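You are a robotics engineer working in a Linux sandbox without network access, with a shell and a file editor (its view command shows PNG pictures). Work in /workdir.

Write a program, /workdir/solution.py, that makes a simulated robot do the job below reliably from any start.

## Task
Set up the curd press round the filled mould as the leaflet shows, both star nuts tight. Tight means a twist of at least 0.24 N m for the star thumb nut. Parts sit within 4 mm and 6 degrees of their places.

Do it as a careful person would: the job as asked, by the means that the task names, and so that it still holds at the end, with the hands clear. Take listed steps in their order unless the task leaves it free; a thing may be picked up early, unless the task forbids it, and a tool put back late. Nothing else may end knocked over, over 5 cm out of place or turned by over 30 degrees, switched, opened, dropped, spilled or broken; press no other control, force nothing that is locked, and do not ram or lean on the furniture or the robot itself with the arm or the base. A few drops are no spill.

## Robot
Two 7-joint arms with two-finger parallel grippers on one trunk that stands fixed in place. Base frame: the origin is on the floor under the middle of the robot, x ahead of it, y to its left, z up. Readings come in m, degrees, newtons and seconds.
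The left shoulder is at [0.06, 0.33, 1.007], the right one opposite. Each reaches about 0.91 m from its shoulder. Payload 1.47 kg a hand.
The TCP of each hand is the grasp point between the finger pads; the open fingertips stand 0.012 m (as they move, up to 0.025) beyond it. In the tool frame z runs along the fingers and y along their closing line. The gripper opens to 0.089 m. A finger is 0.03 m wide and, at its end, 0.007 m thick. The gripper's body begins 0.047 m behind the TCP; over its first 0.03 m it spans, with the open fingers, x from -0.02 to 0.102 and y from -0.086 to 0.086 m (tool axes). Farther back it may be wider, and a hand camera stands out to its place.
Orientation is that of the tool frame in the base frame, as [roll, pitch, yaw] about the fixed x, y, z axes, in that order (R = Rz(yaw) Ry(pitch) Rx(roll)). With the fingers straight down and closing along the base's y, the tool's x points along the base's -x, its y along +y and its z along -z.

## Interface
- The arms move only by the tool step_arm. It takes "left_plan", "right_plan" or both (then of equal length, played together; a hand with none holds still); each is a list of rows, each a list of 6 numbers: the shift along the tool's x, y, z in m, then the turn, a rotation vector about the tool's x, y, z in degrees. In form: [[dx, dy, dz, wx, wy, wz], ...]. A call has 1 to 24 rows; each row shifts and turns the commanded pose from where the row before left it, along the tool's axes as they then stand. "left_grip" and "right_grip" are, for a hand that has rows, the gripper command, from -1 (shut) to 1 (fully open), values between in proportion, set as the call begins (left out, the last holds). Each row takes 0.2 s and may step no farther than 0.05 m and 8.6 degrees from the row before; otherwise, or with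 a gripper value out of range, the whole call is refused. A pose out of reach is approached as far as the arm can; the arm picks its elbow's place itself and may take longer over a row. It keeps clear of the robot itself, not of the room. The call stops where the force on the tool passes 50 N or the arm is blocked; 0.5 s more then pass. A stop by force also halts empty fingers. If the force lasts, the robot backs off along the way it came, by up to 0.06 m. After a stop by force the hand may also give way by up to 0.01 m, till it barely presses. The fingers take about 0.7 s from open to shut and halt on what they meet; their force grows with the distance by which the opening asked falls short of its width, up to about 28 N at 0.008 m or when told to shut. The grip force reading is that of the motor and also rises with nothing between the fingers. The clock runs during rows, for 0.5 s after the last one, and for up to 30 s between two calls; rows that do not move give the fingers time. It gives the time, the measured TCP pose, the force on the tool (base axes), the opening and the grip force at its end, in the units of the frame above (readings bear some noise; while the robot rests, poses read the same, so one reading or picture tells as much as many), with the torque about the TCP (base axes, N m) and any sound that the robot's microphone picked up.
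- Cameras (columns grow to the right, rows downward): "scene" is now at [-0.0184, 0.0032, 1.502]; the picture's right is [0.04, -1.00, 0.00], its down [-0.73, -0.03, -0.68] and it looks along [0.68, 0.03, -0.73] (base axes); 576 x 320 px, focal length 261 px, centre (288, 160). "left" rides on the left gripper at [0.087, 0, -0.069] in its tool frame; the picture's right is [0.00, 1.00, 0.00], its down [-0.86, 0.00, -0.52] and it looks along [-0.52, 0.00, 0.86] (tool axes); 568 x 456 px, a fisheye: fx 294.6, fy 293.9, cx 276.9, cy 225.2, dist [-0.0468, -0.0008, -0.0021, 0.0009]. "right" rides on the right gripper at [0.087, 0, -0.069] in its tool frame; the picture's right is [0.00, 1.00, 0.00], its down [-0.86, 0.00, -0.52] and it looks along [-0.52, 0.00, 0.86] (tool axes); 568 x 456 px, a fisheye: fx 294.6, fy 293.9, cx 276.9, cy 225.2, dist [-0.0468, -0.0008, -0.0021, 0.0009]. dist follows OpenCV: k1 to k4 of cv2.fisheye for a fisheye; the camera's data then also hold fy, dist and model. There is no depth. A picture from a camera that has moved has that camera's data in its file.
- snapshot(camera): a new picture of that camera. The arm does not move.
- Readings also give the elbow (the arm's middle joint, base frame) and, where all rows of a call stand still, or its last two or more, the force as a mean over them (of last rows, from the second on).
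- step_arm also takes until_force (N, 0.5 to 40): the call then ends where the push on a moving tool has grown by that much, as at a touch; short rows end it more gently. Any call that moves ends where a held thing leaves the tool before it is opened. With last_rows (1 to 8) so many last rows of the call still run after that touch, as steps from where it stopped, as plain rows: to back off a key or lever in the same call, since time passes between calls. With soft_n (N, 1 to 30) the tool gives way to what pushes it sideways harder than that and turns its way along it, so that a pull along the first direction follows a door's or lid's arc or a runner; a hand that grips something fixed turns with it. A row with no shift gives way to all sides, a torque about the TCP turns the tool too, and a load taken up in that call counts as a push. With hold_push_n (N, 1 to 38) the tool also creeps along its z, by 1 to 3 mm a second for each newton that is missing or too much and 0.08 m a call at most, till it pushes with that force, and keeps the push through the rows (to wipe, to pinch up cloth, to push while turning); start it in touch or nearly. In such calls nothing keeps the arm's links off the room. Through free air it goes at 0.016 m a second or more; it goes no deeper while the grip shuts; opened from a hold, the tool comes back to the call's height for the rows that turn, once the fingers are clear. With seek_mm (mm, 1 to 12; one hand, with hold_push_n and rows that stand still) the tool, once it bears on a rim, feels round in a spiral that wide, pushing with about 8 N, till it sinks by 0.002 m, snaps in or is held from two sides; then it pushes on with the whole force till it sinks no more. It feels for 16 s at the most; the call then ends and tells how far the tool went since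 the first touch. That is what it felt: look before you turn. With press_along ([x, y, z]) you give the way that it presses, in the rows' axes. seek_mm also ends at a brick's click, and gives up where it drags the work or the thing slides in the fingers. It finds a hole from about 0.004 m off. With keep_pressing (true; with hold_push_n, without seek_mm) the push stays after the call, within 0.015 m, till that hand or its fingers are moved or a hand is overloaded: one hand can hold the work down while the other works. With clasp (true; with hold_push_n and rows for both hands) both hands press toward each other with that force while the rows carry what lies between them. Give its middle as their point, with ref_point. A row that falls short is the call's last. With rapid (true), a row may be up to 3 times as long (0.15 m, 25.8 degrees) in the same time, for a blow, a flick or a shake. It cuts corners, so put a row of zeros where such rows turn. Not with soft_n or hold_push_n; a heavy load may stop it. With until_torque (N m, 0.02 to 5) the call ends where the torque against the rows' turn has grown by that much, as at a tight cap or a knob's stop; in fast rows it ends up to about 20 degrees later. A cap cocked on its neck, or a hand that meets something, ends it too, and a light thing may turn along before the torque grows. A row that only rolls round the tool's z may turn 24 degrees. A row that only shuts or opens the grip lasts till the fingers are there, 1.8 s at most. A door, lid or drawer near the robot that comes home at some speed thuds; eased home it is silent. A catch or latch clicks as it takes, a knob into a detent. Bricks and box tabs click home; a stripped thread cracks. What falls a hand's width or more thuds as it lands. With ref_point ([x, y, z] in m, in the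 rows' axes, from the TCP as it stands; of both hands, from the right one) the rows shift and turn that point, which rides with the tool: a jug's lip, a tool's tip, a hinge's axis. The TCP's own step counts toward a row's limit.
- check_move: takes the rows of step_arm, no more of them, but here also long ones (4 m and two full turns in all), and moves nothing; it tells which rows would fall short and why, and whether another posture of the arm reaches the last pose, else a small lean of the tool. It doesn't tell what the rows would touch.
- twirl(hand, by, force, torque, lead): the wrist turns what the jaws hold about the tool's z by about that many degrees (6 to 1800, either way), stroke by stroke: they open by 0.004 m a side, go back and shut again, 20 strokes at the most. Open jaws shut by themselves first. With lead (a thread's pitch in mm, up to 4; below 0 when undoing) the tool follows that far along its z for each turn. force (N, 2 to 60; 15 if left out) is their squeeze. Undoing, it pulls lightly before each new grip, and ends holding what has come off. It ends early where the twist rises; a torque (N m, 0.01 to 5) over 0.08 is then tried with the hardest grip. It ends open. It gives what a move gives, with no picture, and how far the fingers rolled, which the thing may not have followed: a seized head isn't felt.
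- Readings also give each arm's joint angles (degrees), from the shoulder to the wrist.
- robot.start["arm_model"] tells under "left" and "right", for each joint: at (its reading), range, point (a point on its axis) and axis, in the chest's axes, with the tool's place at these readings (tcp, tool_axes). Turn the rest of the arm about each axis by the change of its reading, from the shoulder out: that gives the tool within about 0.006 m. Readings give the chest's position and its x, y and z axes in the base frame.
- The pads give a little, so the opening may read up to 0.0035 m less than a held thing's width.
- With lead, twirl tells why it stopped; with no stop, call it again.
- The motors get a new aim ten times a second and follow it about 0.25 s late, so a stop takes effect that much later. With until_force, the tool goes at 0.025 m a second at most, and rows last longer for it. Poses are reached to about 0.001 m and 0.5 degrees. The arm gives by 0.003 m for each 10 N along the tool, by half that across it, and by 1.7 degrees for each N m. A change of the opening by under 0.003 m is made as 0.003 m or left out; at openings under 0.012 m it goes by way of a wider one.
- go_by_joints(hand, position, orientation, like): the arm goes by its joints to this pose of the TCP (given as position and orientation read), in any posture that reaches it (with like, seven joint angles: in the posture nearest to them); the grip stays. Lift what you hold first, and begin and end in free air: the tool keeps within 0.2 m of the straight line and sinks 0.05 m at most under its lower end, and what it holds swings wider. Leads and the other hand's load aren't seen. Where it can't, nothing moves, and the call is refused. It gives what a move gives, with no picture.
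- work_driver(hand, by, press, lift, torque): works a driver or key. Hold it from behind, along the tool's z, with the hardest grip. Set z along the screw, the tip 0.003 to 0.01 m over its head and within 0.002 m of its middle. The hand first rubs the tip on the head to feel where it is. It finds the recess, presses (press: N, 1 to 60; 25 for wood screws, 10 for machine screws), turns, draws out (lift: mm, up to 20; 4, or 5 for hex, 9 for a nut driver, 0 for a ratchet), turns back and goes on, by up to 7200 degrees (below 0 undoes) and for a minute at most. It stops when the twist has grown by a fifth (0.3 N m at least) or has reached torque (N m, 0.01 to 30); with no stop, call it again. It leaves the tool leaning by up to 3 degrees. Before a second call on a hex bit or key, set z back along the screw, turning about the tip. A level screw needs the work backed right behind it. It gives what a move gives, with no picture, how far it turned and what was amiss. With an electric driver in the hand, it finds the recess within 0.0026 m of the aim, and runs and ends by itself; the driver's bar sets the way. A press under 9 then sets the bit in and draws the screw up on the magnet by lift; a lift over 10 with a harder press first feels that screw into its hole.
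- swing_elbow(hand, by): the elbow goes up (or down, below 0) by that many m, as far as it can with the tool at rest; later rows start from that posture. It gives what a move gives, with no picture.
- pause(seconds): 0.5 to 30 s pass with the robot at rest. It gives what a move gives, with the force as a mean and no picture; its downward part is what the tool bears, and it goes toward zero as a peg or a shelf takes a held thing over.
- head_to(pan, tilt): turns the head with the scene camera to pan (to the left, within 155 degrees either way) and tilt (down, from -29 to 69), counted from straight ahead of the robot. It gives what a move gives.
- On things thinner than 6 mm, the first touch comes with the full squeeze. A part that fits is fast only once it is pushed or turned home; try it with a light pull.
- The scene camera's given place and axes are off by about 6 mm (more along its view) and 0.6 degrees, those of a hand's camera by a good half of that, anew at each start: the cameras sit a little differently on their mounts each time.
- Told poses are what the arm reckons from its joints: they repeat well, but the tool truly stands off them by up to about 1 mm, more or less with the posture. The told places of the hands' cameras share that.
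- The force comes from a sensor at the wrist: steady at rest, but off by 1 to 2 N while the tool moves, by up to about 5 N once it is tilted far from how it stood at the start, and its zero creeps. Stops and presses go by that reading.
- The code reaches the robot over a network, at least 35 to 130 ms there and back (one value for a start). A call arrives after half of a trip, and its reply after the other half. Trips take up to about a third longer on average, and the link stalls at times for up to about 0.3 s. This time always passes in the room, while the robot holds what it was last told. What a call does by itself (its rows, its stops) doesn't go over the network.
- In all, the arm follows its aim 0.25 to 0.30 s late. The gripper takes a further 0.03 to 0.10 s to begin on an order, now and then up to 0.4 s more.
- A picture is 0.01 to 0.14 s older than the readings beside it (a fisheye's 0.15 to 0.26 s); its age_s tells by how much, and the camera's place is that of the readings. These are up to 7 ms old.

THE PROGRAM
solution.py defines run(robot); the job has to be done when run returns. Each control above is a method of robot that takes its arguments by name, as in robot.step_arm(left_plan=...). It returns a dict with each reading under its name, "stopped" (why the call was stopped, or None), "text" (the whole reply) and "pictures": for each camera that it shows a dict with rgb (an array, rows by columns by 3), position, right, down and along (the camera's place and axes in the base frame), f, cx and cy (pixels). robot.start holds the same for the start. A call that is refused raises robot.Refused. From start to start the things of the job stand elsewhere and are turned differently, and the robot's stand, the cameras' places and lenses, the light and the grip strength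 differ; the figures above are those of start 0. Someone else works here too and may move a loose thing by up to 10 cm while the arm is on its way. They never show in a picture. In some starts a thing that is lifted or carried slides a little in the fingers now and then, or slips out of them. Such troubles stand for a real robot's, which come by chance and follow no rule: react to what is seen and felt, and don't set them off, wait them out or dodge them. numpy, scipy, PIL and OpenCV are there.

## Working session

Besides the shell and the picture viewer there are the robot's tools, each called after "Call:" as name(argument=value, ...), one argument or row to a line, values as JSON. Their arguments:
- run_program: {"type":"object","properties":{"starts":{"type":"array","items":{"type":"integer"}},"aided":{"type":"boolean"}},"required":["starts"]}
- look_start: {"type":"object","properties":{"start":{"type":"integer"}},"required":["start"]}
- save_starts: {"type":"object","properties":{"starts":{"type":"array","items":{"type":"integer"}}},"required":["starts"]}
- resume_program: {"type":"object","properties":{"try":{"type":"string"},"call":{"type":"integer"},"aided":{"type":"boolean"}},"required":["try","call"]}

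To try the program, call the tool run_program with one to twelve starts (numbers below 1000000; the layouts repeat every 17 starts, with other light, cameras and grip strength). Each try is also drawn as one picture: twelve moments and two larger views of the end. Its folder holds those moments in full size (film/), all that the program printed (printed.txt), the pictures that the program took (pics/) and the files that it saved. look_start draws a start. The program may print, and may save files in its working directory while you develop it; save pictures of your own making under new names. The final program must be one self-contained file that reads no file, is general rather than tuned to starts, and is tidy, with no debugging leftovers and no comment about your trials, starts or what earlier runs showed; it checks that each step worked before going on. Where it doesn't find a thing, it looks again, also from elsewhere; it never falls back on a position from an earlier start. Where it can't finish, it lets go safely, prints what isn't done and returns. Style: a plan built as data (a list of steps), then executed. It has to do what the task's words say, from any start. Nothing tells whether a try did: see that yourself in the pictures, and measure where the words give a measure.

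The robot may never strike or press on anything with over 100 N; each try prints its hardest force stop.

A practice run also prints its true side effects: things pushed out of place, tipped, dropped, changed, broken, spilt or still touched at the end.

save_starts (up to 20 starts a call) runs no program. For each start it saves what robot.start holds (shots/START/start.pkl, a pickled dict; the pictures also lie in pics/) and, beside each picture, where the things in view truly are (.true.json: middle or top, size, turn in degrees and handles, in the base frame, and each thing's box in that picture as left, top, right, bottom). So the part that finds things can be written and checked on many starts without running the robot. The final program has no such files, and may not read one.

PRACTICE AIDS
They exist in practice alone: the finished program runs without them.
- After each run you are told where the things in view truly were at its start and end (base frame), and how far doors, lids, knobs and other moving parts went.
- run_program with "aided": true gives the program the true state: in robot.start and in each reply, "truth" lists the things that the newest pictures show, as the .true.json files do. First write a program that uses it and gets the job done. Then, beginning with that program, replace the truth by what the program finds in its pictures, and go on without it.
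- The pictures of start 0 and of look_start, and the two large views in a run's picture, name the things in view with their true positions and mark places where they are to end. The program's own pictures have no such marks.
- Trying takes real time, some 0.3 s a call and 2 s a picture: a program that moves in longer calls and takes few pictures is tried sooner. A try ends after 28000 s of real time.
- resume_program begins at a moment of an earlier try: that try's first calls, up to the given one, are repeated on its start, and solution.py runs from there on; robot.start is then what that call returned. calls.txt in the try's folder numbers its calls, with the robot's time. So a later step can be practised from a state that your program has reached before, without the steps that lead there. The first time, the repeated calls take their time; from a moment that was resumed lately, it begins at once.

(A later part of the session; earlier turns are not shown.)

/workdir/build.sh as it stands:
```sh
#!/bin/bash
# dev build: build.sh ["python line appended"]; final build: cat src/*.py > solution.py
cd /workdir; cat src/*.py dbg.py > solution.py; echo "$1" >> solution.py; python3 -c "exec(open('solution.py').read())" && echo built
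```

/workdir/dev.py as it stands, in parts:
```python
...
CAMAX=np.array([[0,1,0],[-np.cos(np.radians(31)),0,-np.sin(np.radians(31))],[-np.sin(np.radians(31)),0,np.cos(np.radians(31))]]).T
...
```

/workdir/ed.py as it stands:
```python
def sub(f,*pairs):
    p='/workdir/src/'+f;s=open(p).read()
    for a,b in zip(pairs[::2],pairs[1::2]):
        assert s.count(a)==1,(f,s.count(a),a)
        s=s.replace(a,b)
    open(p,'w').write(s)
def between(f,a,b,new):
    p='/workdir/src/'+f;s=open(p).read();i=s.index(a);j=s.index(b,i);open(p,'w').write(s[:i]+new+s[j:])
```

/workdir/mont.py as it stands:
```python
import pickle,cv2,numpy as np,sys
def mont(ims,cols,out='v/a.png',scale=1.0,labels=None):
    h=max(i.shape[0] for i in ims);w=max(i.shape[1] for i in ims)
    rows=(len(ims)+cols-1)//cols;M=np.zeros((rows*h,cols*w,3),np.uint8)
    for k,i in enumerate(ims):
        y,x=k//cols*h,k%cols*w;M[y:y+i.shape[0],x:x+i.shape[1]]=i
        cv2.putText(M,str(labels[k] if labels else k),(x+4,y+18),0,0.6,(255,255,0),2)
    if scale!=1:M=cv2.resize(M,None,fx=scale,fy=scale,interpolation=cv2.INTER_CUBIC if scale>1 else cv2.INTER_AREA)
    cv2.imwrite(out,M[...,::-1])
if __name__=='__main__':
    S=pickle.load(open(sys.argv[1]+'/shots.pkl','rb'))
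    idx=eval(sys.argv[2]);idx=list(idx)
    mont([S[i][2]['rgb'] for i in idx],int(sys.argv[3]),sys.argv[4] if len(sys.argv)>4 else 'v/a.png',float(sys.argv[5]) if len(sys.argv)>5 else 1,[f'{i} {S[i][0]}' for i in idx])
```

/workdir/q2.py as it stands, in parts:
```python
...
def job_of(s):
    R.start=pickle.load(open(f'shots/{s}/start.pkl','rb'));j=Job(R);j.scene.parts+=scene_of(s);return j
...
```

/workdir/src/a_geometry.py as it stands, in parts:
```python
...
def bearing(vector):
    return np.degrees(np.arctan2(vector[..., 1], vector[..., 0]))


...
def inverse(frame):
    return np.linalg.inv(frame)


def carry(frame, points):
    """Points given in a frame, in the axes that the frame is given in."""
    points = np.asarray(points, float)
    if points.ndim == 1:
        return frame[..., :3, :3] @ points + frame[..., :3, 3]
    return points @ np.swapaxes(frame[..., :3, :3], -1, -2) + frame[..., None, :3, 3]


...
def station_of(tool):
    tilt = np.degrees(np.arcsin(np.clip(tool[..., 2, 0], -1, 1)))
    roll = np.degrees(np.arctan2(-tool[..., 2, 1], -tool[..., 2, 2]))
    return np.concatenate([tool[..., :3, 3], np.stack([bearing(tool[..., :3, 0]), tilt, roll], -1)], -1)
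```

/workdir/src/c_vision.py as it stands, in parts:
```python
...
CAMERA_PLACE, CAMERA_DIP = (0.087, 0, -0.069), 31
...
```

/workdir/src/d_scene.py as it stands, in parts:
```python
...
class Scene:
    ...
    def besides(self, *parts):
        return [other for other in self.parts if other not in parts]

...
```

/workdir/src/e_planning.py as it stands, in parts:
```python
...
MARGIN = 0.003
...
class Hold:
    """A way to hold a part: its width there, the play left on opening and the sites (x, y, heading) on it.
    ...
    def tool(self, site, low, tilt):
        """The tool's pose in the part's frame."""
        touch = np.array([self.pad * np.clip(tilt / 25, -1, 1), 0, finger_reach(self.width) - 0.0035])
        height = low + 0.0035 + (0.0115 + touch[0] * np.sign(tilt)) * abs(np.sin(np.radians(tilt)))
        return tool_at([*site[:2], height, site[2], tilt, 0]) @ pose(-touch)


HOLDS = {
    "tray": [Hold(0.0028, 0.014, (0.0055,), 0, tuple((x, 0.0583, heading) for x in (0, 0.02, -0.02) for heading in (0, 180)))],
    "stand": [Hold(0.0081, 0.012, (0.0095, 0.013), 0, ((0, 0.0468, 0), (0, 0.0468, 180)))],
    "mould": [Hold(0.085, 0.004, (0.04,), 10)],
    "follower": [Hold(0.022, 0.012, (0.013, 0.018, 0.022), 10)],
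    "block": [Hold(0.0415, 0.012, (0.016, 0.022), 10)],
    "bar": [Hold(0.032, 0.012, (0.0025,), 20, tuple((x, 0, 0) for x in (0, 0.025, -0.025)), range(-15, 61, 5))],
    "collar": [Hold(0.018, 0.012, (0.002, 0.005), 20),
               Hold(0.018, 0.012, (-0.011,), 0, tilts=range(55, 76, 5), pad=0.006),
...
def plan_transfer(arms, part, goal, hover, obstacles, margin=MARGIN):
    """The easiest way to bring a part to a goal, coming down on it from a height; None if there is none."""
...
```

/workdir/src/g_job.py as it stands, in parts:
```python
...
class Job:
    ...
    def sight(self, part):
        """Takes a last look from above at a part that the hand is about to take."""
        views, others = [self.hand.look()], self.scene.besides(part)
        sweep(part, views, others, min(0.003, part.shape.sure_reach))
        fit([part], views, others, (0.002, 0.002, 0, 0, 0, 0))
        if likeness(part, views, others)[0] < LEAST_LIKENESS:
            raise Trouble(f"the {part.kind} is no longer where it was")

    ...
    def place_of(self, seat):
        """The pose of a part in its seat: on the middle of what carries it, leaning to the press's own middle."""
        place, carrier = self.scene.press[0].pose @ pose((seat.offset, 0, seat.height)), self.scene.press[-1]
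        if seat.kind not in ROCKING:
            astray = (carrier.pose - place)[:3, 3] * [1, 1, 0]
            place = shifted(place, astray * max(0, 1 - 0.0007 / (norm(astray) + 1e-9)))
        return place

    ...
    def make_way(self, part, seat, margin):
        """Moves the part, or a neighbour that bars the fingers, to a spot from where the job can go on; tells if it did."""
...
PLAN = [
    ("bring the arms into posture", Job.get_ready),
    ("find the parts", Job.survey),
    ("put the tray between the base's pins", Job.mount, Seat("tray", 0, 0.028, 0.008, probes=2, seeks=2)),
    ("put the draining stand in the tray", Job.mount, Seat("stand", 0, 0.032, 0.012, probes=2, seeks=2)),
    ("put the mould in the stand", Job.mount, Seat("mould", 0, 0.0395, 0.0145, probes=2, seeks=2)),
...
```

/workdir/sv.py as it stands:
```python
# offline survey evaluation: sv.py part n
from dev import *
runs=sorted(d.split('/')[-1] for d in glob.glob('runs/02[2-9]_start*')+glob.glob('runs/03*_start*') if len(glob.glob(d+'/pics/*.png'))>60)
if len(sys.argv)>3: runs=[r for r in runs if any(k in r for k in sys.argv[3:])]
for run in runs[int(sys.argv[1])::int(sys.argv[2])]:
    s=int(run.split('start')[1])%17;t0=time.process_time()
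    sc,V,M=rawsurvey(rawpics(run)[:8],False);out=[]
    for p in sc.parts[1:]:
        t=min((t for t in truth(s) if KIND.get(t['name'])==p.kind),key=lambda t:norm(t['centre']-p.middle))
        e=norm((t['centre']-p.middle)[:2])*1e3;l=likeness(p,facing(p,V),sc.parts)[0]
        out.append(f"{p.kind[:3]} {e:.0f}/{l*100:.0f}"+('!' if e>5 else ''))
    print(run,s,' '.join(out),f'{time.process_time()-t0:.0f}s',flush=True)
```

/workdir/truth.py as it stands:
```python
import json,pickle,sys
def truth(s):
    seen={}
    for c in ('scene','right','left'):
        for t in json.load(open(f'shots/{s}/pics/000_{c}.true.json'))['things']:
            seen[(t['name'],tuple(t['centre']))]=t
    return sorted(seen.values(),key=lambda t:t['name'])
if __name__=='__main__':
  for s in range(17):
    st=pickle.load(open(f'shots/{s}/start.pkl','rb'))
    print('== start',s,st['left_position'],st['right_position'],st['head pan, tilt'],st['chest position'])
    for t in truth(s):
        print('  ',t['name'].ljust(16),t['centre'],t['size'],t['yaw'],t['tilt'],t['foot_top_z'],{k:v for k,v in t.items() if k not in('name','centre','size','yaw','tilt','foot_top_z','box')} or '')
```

View /workdir/v/a.png

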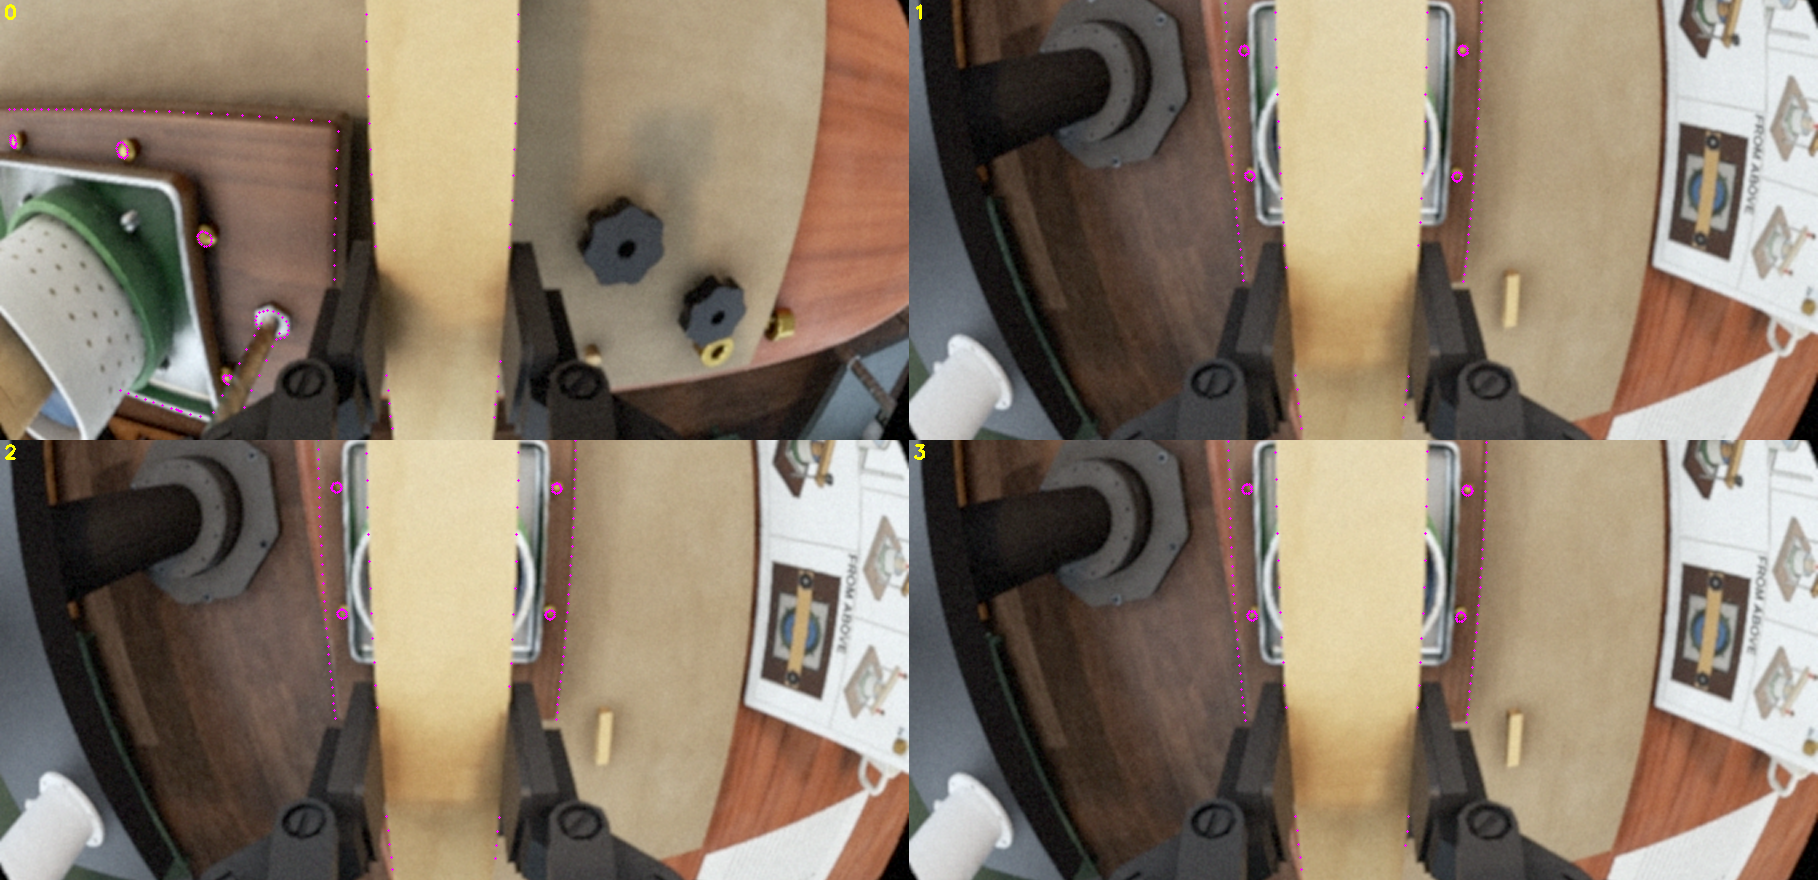

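```bash
cd /workdir && python3 - <<'E'
import glob,cv2
from mont import mont
N=[470,477,482,641,651,656]
F=[glob.glob(f'runs/025_start114/pics/{n:03d}_*.png')[0] for n in N]
mont([cv2.imread(f)[...,::-1] for f in F],3,'v/a.png',1,N)
E
grep -h -A8 "== 7" runs/02[23]_*/log.txt | grep " take " | awk '{$1="";$2="";print}'
```

```text
  take left [ 0.63 -0.228 0.802 -0.113 45. -0. ] -> [ 0.733 0.033 0.922 -90.111 45. -0. ] fall 0
  take right [ 0.664 -0.277 0.802 -0.013 10. -0. ] -> [ 0.64 -0.053 0.923 84.903 10. -0. ] fall 0
  take right [ 0.665 -0.225 0.803 0.023 15. -0. ] -> [ 0.616 -0.06 0.924 83.311 15. -0. ] fall 0
  take right [ 0.664 -0.327 0.802 0.022 10. -0. ] -> [ 0.68 -0.386 0.79 -90. 10. -0. ] fall 0
  take right [ 0.68 -0.392 0.791 90.461 35. -0. ] -> [ 0.733 -0.105 0.925 90.067 35. -0. ] fall 0
  take right [ 0.662 -0.228 0.803 -0.059 15. -0. ] -> [ 0.682 -0.023 0.925 1.359 15. -0. ] fall 0
  take right [ 0.638 -0.227 0.803 -0.122 15. -0. ] -> [ 0.661 0.054 0.924 -1.53 15. -0. ] fall 0
  take right [ 0.664 -0.227 0.803 -0.094 15. -0. ] -> [ 0.692 -0.037 0.923 58.3 15. -0. ] fall 0
  take right [ 0.665 -0.328 0.802 -0.045 10. -0. ] -> [ 0.669 -0.081 0.925 -13.708 10. -0. ] fall 0
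  take right [ 0.714 -0.328 0.803 -0.146 20. -0. ] -> [ 0.72 -0.108 0.924 -18.319 20. -0. ] fall 0
  take right [ 0.663 -0.227 0.803 -0.068 15. -0. ] -> [ 0.717 -0.045 0.925 66.367 15. -0. ] fall 0
  take right [ 0.639 -0.227 0.803 -0.052 15. -0. ] -> [ 0.662 0.054 0.924 -1.457 15. -0. ] fall 0
  take right [ 0.665 -0.277 0.803 0.036 15. -0. ] -> [ 0.712 -0.018 0.922 0.624 15. -0. ] fall 0
  take right [ 0.664 -0.178 0.803 -0.145 15. -0. ] -> [ 0.671 0.036 0.924 16.431 15. -0. ] fall 0
  take right [ 0.664 -0.227 0.803 -0.058 15. -0. ] -> [ 0.699 -0.07 0.924 -1.945 15. -0. ] fall 0
  take right [ 0.664 -0.328 0.803 0.016 15. -0. ] -> [ 0.669 -0.08 0.925 -13.656 15. -0. ] fall 0
  take left [ 0.631 -0.228 0.802 -0.047 45. -0. ] -> [ 0.733 0.034 0.925 -89.962 45. -0. ] fall 0
  take right [ 0.663 -0.227 0.803 -0.149 15. -0. ] -> [ 0.664 -0.015 0.924 -38.579 15. -0. ] fall 0
  take right [ 0.663 -0.178 0.803 -0.1 15. -0. ] -> [ 0.635 0.033 0.924 4.565 15. -0. ] fall 0
  take left [ 0.63 -0.227 0.802 -0.026 45. -0. ] -> [ 0.682 0.029 0.924 -86.198 45. -0. ] fall 0
```

View /workdir/v/a.png

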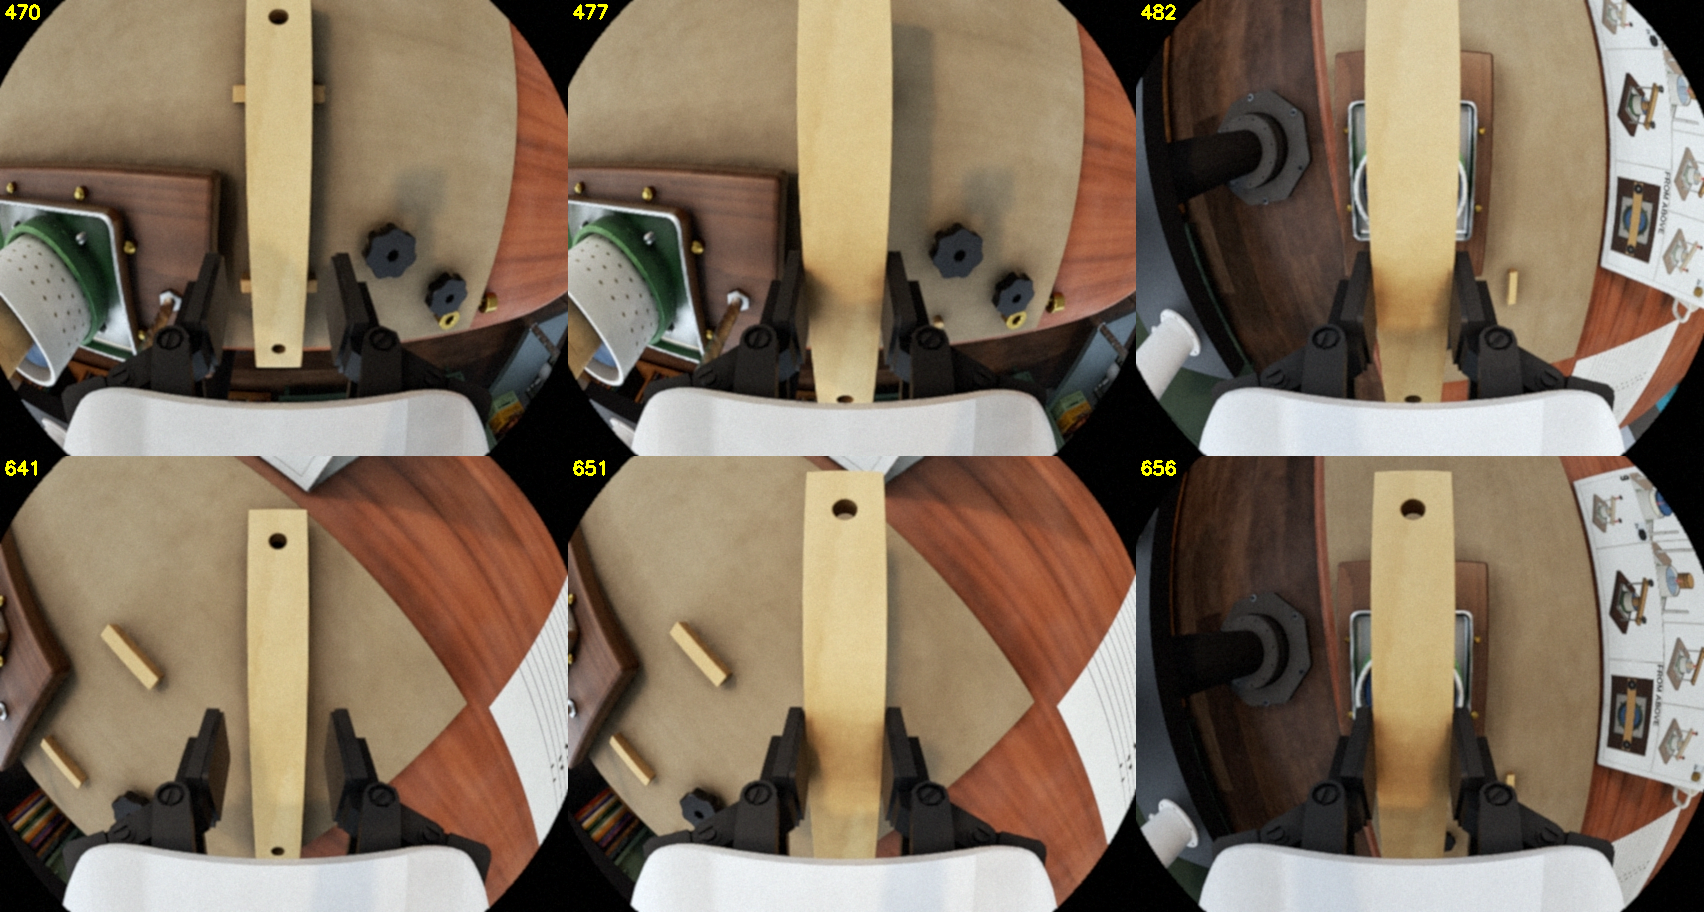

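```bash
cd /workdir && cat > q3.py <<'E'
from dev import *
h=HOLDS['bar'][0]
for site in h.sites:
    out=[]
    for tilt in range(-15,61,5):
        T=h.tool(site,h.lows[0],tilt);loc=(carry(inverse(T),(0.1,0,0.018))-CAMERA_PLACE)@CAMAX
        out.append(f'{tilt}:{np.degrees(np.arctan2(-loc[1],loc[2])):.0f}')
    print(site,' '.join(out))
E
python3 q3.py; cat q2.py | head -40
```

```text
(0, 0, 0) -15:43 -10:43 -5:42 0:40 5:39 10:37 15:35 20:33 25:31 30:30 35:28 40:26 45:25 50:23 55:21 60:19
(0.025, 0, 0) -15:20 -10:21 -5:22 0:22 5:22 10:22 15:22 20:21 25:20 30:19 35:18 40:18 45:17 50:15 55:14 60:13
(-0.025, 0, 0) -15:68 -10:64 -5:60 0:57 5:53 10:50 15:47 20:44 25:41 30:38 35:36 40:33 45:31 50:29 55:26 60:24
from dev import *
import os
def scene_of(s):
    return [Part(k,p) for k,p in pickle.load(open(f'/workdir/cal/scene{s}.pkl','rb'))]
class R: Refused=KeyError
def job_of(s):
    R.start=pickle.load(open(f'shots/{s}/start.pkl','rb'));j=Job(R);j.scene.parts+=scene_of(s);return j
if __name__=='__main__':
  for s in map(int,sys.argv[1:]):
    j=job_of(s);sc=j.scene;out=[];t0=time.time()
    for _,f,*a in PLAN:
        if not a: continue
        seat=a[0];k=seat.kind;goal=j.place_of(seat);p=min((p for p in sc.loose if p.kind==k),key=lambda p:p.tilt)
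        nv=lambda:max(len(list(itertools.islice(h.viewpoints(p),5))) for h in j.hands)
        n0=nv();best=plan_transfer(j.hands,p,goal,seat.hover,sc.besides(p))
        a=best and best.arm
        p.pose=goal;p.seated=True;sc.parts.remove(p);sc.parts.append(p);n1=nv()
        out.append((f'{k[:3]} {a.side[0]} t{station_of(best.take)[4]:.0f}/{station_of(best.leave)[4]:.0f}' if best else k.upper()+' NONE')+(f' v{n0}{n1}' if n0+n1<10 else ''))
    for n in sc.named('nut'):
        h,st=j.plan_stroke(n);out.append(f'{h.side[0]} {len(st)-1} t{station_of(st[0])[4]:.0f}')
    print(s,'|'.join(out),round(time.time()-t0),len(list(j.free_spots(p))),flush=True)
```

```bash
cd /workdir && python3 - <<'E'
from ed import *
sub('e_planning.py',
'''    "bar": [Hold(0.032, 0.012, (0.0025,), 20, tuple((x, 0, 0) for x in (0, 0.025, -0.025)), range(-15, 61, 5))],
''','''    # Below the least tilt, the bar's hole would be out of the camera's sight.
    "bar": [Hold(0.032, 0.012, (0.0025,), 20, ((x, 0, 0),), range(least, 61, 5))
            for x, least in ((0, 0), (0.025, -15), (-0.025, 30))],
''')
E
export OMP_NUM_THREADS=1; python3 q2.py 0 1 2 3 4 5 6 7 8 > o1.txt 2>&1 & python3 q2.py 9 10 11 12 13 14 15 16 > o2.txt 2>&1; wait; cat o1.txt o2.txt
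```

```text
0 tra r t20/20|sta l t20/20|mou l t20/20|fol r t20/20|blo r t20/20|bar l t45/45|col r t40/40|col r t20/20|nut r t40/40|nut r t20/20|l 12 t20|r 12 t20 20 26
1 tra r t20/20|sta l t30/30|mou l t30/30|fol r t10/10|blo r t20/20|bar r t20/20|col r t10/10|col r t30/30|nut r t20/20|nut r t30/30|r 24 t0|r 6 t30 13 26
2 tra r t20/20|sta l t22/20|mou l t10/10|fol r t10/10|blo r t10/10|bar r t15/15|col l t40/40|col l t70/70|nut r t40/40|nut r t35/40|r 6 t30|l 24 t0 14 23
3 tra l t10/10|sta l t20/20|mou l t20/20|fol r t20/20|blo r t20/20|BAR NONE|col l t30/30|col r t10/10|nut r t40/40|nut r t20/20|l 6 t30|r 24 t0 23 25
4 tra l t0/0|sta l t0/0|mou l t10/10|fol r t20/20|blo r t20/20|BAR NONE|col l t30/30|col l t20/20|nut r t40/40|nut r t10/10|l 6 t30|l 24 t0 16 30
5 tra r t20/20|sta l t12/10|mou l t20/20|fol r t20/20|blo r t20/20|bar r t15/15|col r t40/40|col l t20/20|nut r t40/40|nut r t20/20|r 6 t40|l 24 t0 20 28
6 tra l t0/0|sta l t0/0|mou l t10/10|fol r t10/10|blo r t20/20|bar r t15/15|col r t40/40|col r t10/10|nut r t40/40|nut r t6/10|l 6 t30|l 24 t0 15 24
7 tra r t20/20|sta l t10/10|mou l t20/20|fol r t10/10|blo r t10/10|bar r t15/15|col r t30/30|col r t-0/50|nut r t30/30|nut r t-27/20|l 12 t30|r 24 t0 19 31
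8 tra r t20/20|sta r t0/0|mou l t20/20|fol r t10/10|blo r t10/10|bar r t15/15|col r t10/10|col r t30/30|nut r t10/10|nut r t30/30|r 24 t0|r 6 t30 13 28
9 tra l t10/10|sta l t10/10|mou l t20/20|fol r t10/10|blo r t10/10|bar r t15/15|col r t10/10|col r t30/30|nut r t20/20|nut r t30/30|l 24 t0|r 12 t30 15 25
10 tra l t10/10|sta r t20/20|mou l t20/20|fol r t20/20|blo r t20/20|bar l t45/45|col l t20/20|col r t20/20|nut r t40/40|nut r t20/20|l 12 t20|r 12 t20 20 27
11 tra r t10/10|sta l t10/10|mou l t10/10|fol r t10/10|blo r t18/10|bar r t15/15|col l t20/20|col r t20/20|nut r t20/20|nut r t44/50|l 24 t0|r 24 t0 25 23
12 tra l t0/0|sta l t8/10|mou l t10/10|fol r t10/10|blo r t10/10|bar r t15/15|col r t50/50|col r t-5/50|nut r t10/10|nut r t10/10|l 24 t0|r 24 t0 42 23
13 tra l t10/10|sta l t0/0|mou l t10/10|fol r t10/10|blo r t10/10|bar r t15/15|col r t20/20|col r t20/20|nut r t10/10|nut r t20/20|l 24 t0|r 12 t30 17 27
14 tra l t0/0|sta l t0/0|mou l t10/10|fol r t10/10|blo r t10/10|bar r t15/15|col r t30/30|col l t20/20|nut r t30/30|nut r t10/10|l 12 t30|l 24 t0 15 27
15 tra l t0/0|sta l t0/0|mou l t20/20|fol r t10/10|blo r t10/10|bar l t45/45|col r t30/30|col r t20/20|nut r t30/30|nut r t10/10|l 24 t0|r 18 t10 34 26
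16 tra r t0/0|sta l t30/30|mou r t30/30|fol r t10/10|blo r t20/20|BAR NONE|col r t30/30|col r t10/10|nut r t30/30|nut r t20/20|l 12 t30|r 18 t20 18 26
```

```bash
cd /workdir && cat > q3.py <<'E'
from q2 import *
for s in map(int,sys.argv[1:]):
    j=job_of(s);sc=j.scene
    for _,f,*a in PLAN:
        if not a: continue
        seat=a[0];k=seat.kind;goal=j.place_of(seat);p=min((p for p in sc.loose if p.kind==k),key=lambda p:p.tilt)
        if k=='bar':
            j.examine=lambda m:None
            j.take=lambda t:print(s,'take',t.grasp.part.kind,t.arm.side,station_of(t.take),station_of(t.leave))
            def sd(spot,like): print('  to',spot[:3,3],bearing(spot[:3,0]))
            j.set_down=sd
            for m in(MARGIN,-MARGIN/2):
                t0=time.time();t=plan_transfer(j.hands,p,goal,seat.hover,sc.besides(p),m);print(s,m,t and (t.arm.side,station_of(t.take),station_of(t.leave)))
                print(j.make_way(p,seat,m),round(time.time()-t0))
            break
        p.pose=goal;p.seated=True;sc.parts.remove(p);sc.parts.append(p)
E
OMP_NUM_THREADS=1 python3 q3.py 3 4 16
```

```text
3 0.003 None
3 take bar right [ 0.6653 -0.2271  0.8026  0.0501 15.     -0.    ] [ 0.7207 -0.3178  0.7906 45.     15.     -0.    ]
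  to [ 0.7213 -0.3172  0.761 ] 45.00000000000001
True 2
3 -0.0015 ('right', array([ 0.6649, -0.2271,  0.803 ,  0.0501, 20.    , -0.    ]), array([ 0.719 , -0.0457,  0.926 , 66.5188, 20.    , -0.    ]))
3 take bar right [ 0.6649 -0.2271  0.803   0.0501 20.     -0.    ] [ 0.7204 -0.3181  0.791  45.     20.     -0.    ]
  to [ 0.7213 -0.3172  0.761 ] 45.00000000000001
True 4
4 0.003 None
4 take bar right [ 0.6646 -0.2266  0.8026 -0.0917 15.     -0.    ] [ 0.6606 -0.2328  0.7906 45.     15.     -0.    ]
  to [ 0.6612 -0.2322  0.761 ] 45.00000000000001
True 1
4 -0.0015 ('right', array([ 0.6642, -0.2266,  0.803 , -0.0917, 20.    , -0.    ]), array([ 0.6873,  0.0532,  0.926 , -1.5495, 20.    , -0.    ]))
4 take bar right [ 0.6642 -0.2266  0.803  -0.0917 20.     -0.    ] [ 0.6603 -0.2331  0.791  45.     20.     -0.    ]
  to [ 0.6612 -0.2322  0.761 ] 45.00000000000001
True 1
16 0.003 None
16 take bar right [ 0.6641 -0.3268  0.8026  0.0272 15.     -0.    ] [  0.6806  -0.3876   0.7906 -90.      15.      -0.    ]
  to [ 0.6806 -0.3885  0.761 ] 89.99999999999999
True 2
16 -0.0015 None
16 take bar right [ 0.6641 -0.3268  0.8026  0.0272 15.     -0.    ] [  0.6806  -0.3876   0.7906 -90.      15.      -0.    ]
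  to [ 0.6806 -0.3885  0.761 ] 89.99999999999999
True 2
```

```bash
cd /workdir && python3 - <<'E'
from ed import *
sub('e_planning.py','for x, least in ((0, 0), (0.025, -15), (-0.025, 30))],','for x, least in ((0, 0), (0.012, -15), (-0.012, 15), (0.025, -15), (-0.025, 30))],')
E
cat > q.py <<'E'
from dev import *
h=HOLDS['bar'][2]
for site in h.sites:
    out=[]
    for tilt in range(-15,61,5):
        T=h.tool(site,h.lows[0],tilt);loc=(carry(inverse(T),(0.1,0,0.018))-CAMERA_PLACE)@CAMAX
        out.append(f'{tilt}:{np.degrees(np.arctan2(-loc[1],loc[2])):.0f}')
    print(site,' '.join(out))
E
python3 q.py; OMP_NUM_THREADS=1 python3 q3.py 3 4 16 | grep " 0.003 "
```

```text
(-0.012, 0, 0) -15:55 -10:53 -5:51 0:49 5:46 10:43 15:41 20:38 25:36 30:34 35:32 40:30 45:28 50:26 55:24 60:21
3 0.003 ('right', array([ 0.6533, -0.2271,  0.8026,  0.0501, 15.    , -0.    ]), array([ 0.7144, -0.0563,  0.9256, 66.5188, 15.    , -0.    ]))
4 0.003 None
16 0.003 None
```

```bash
cd /workdir
./build.sh
```

```text
built
```

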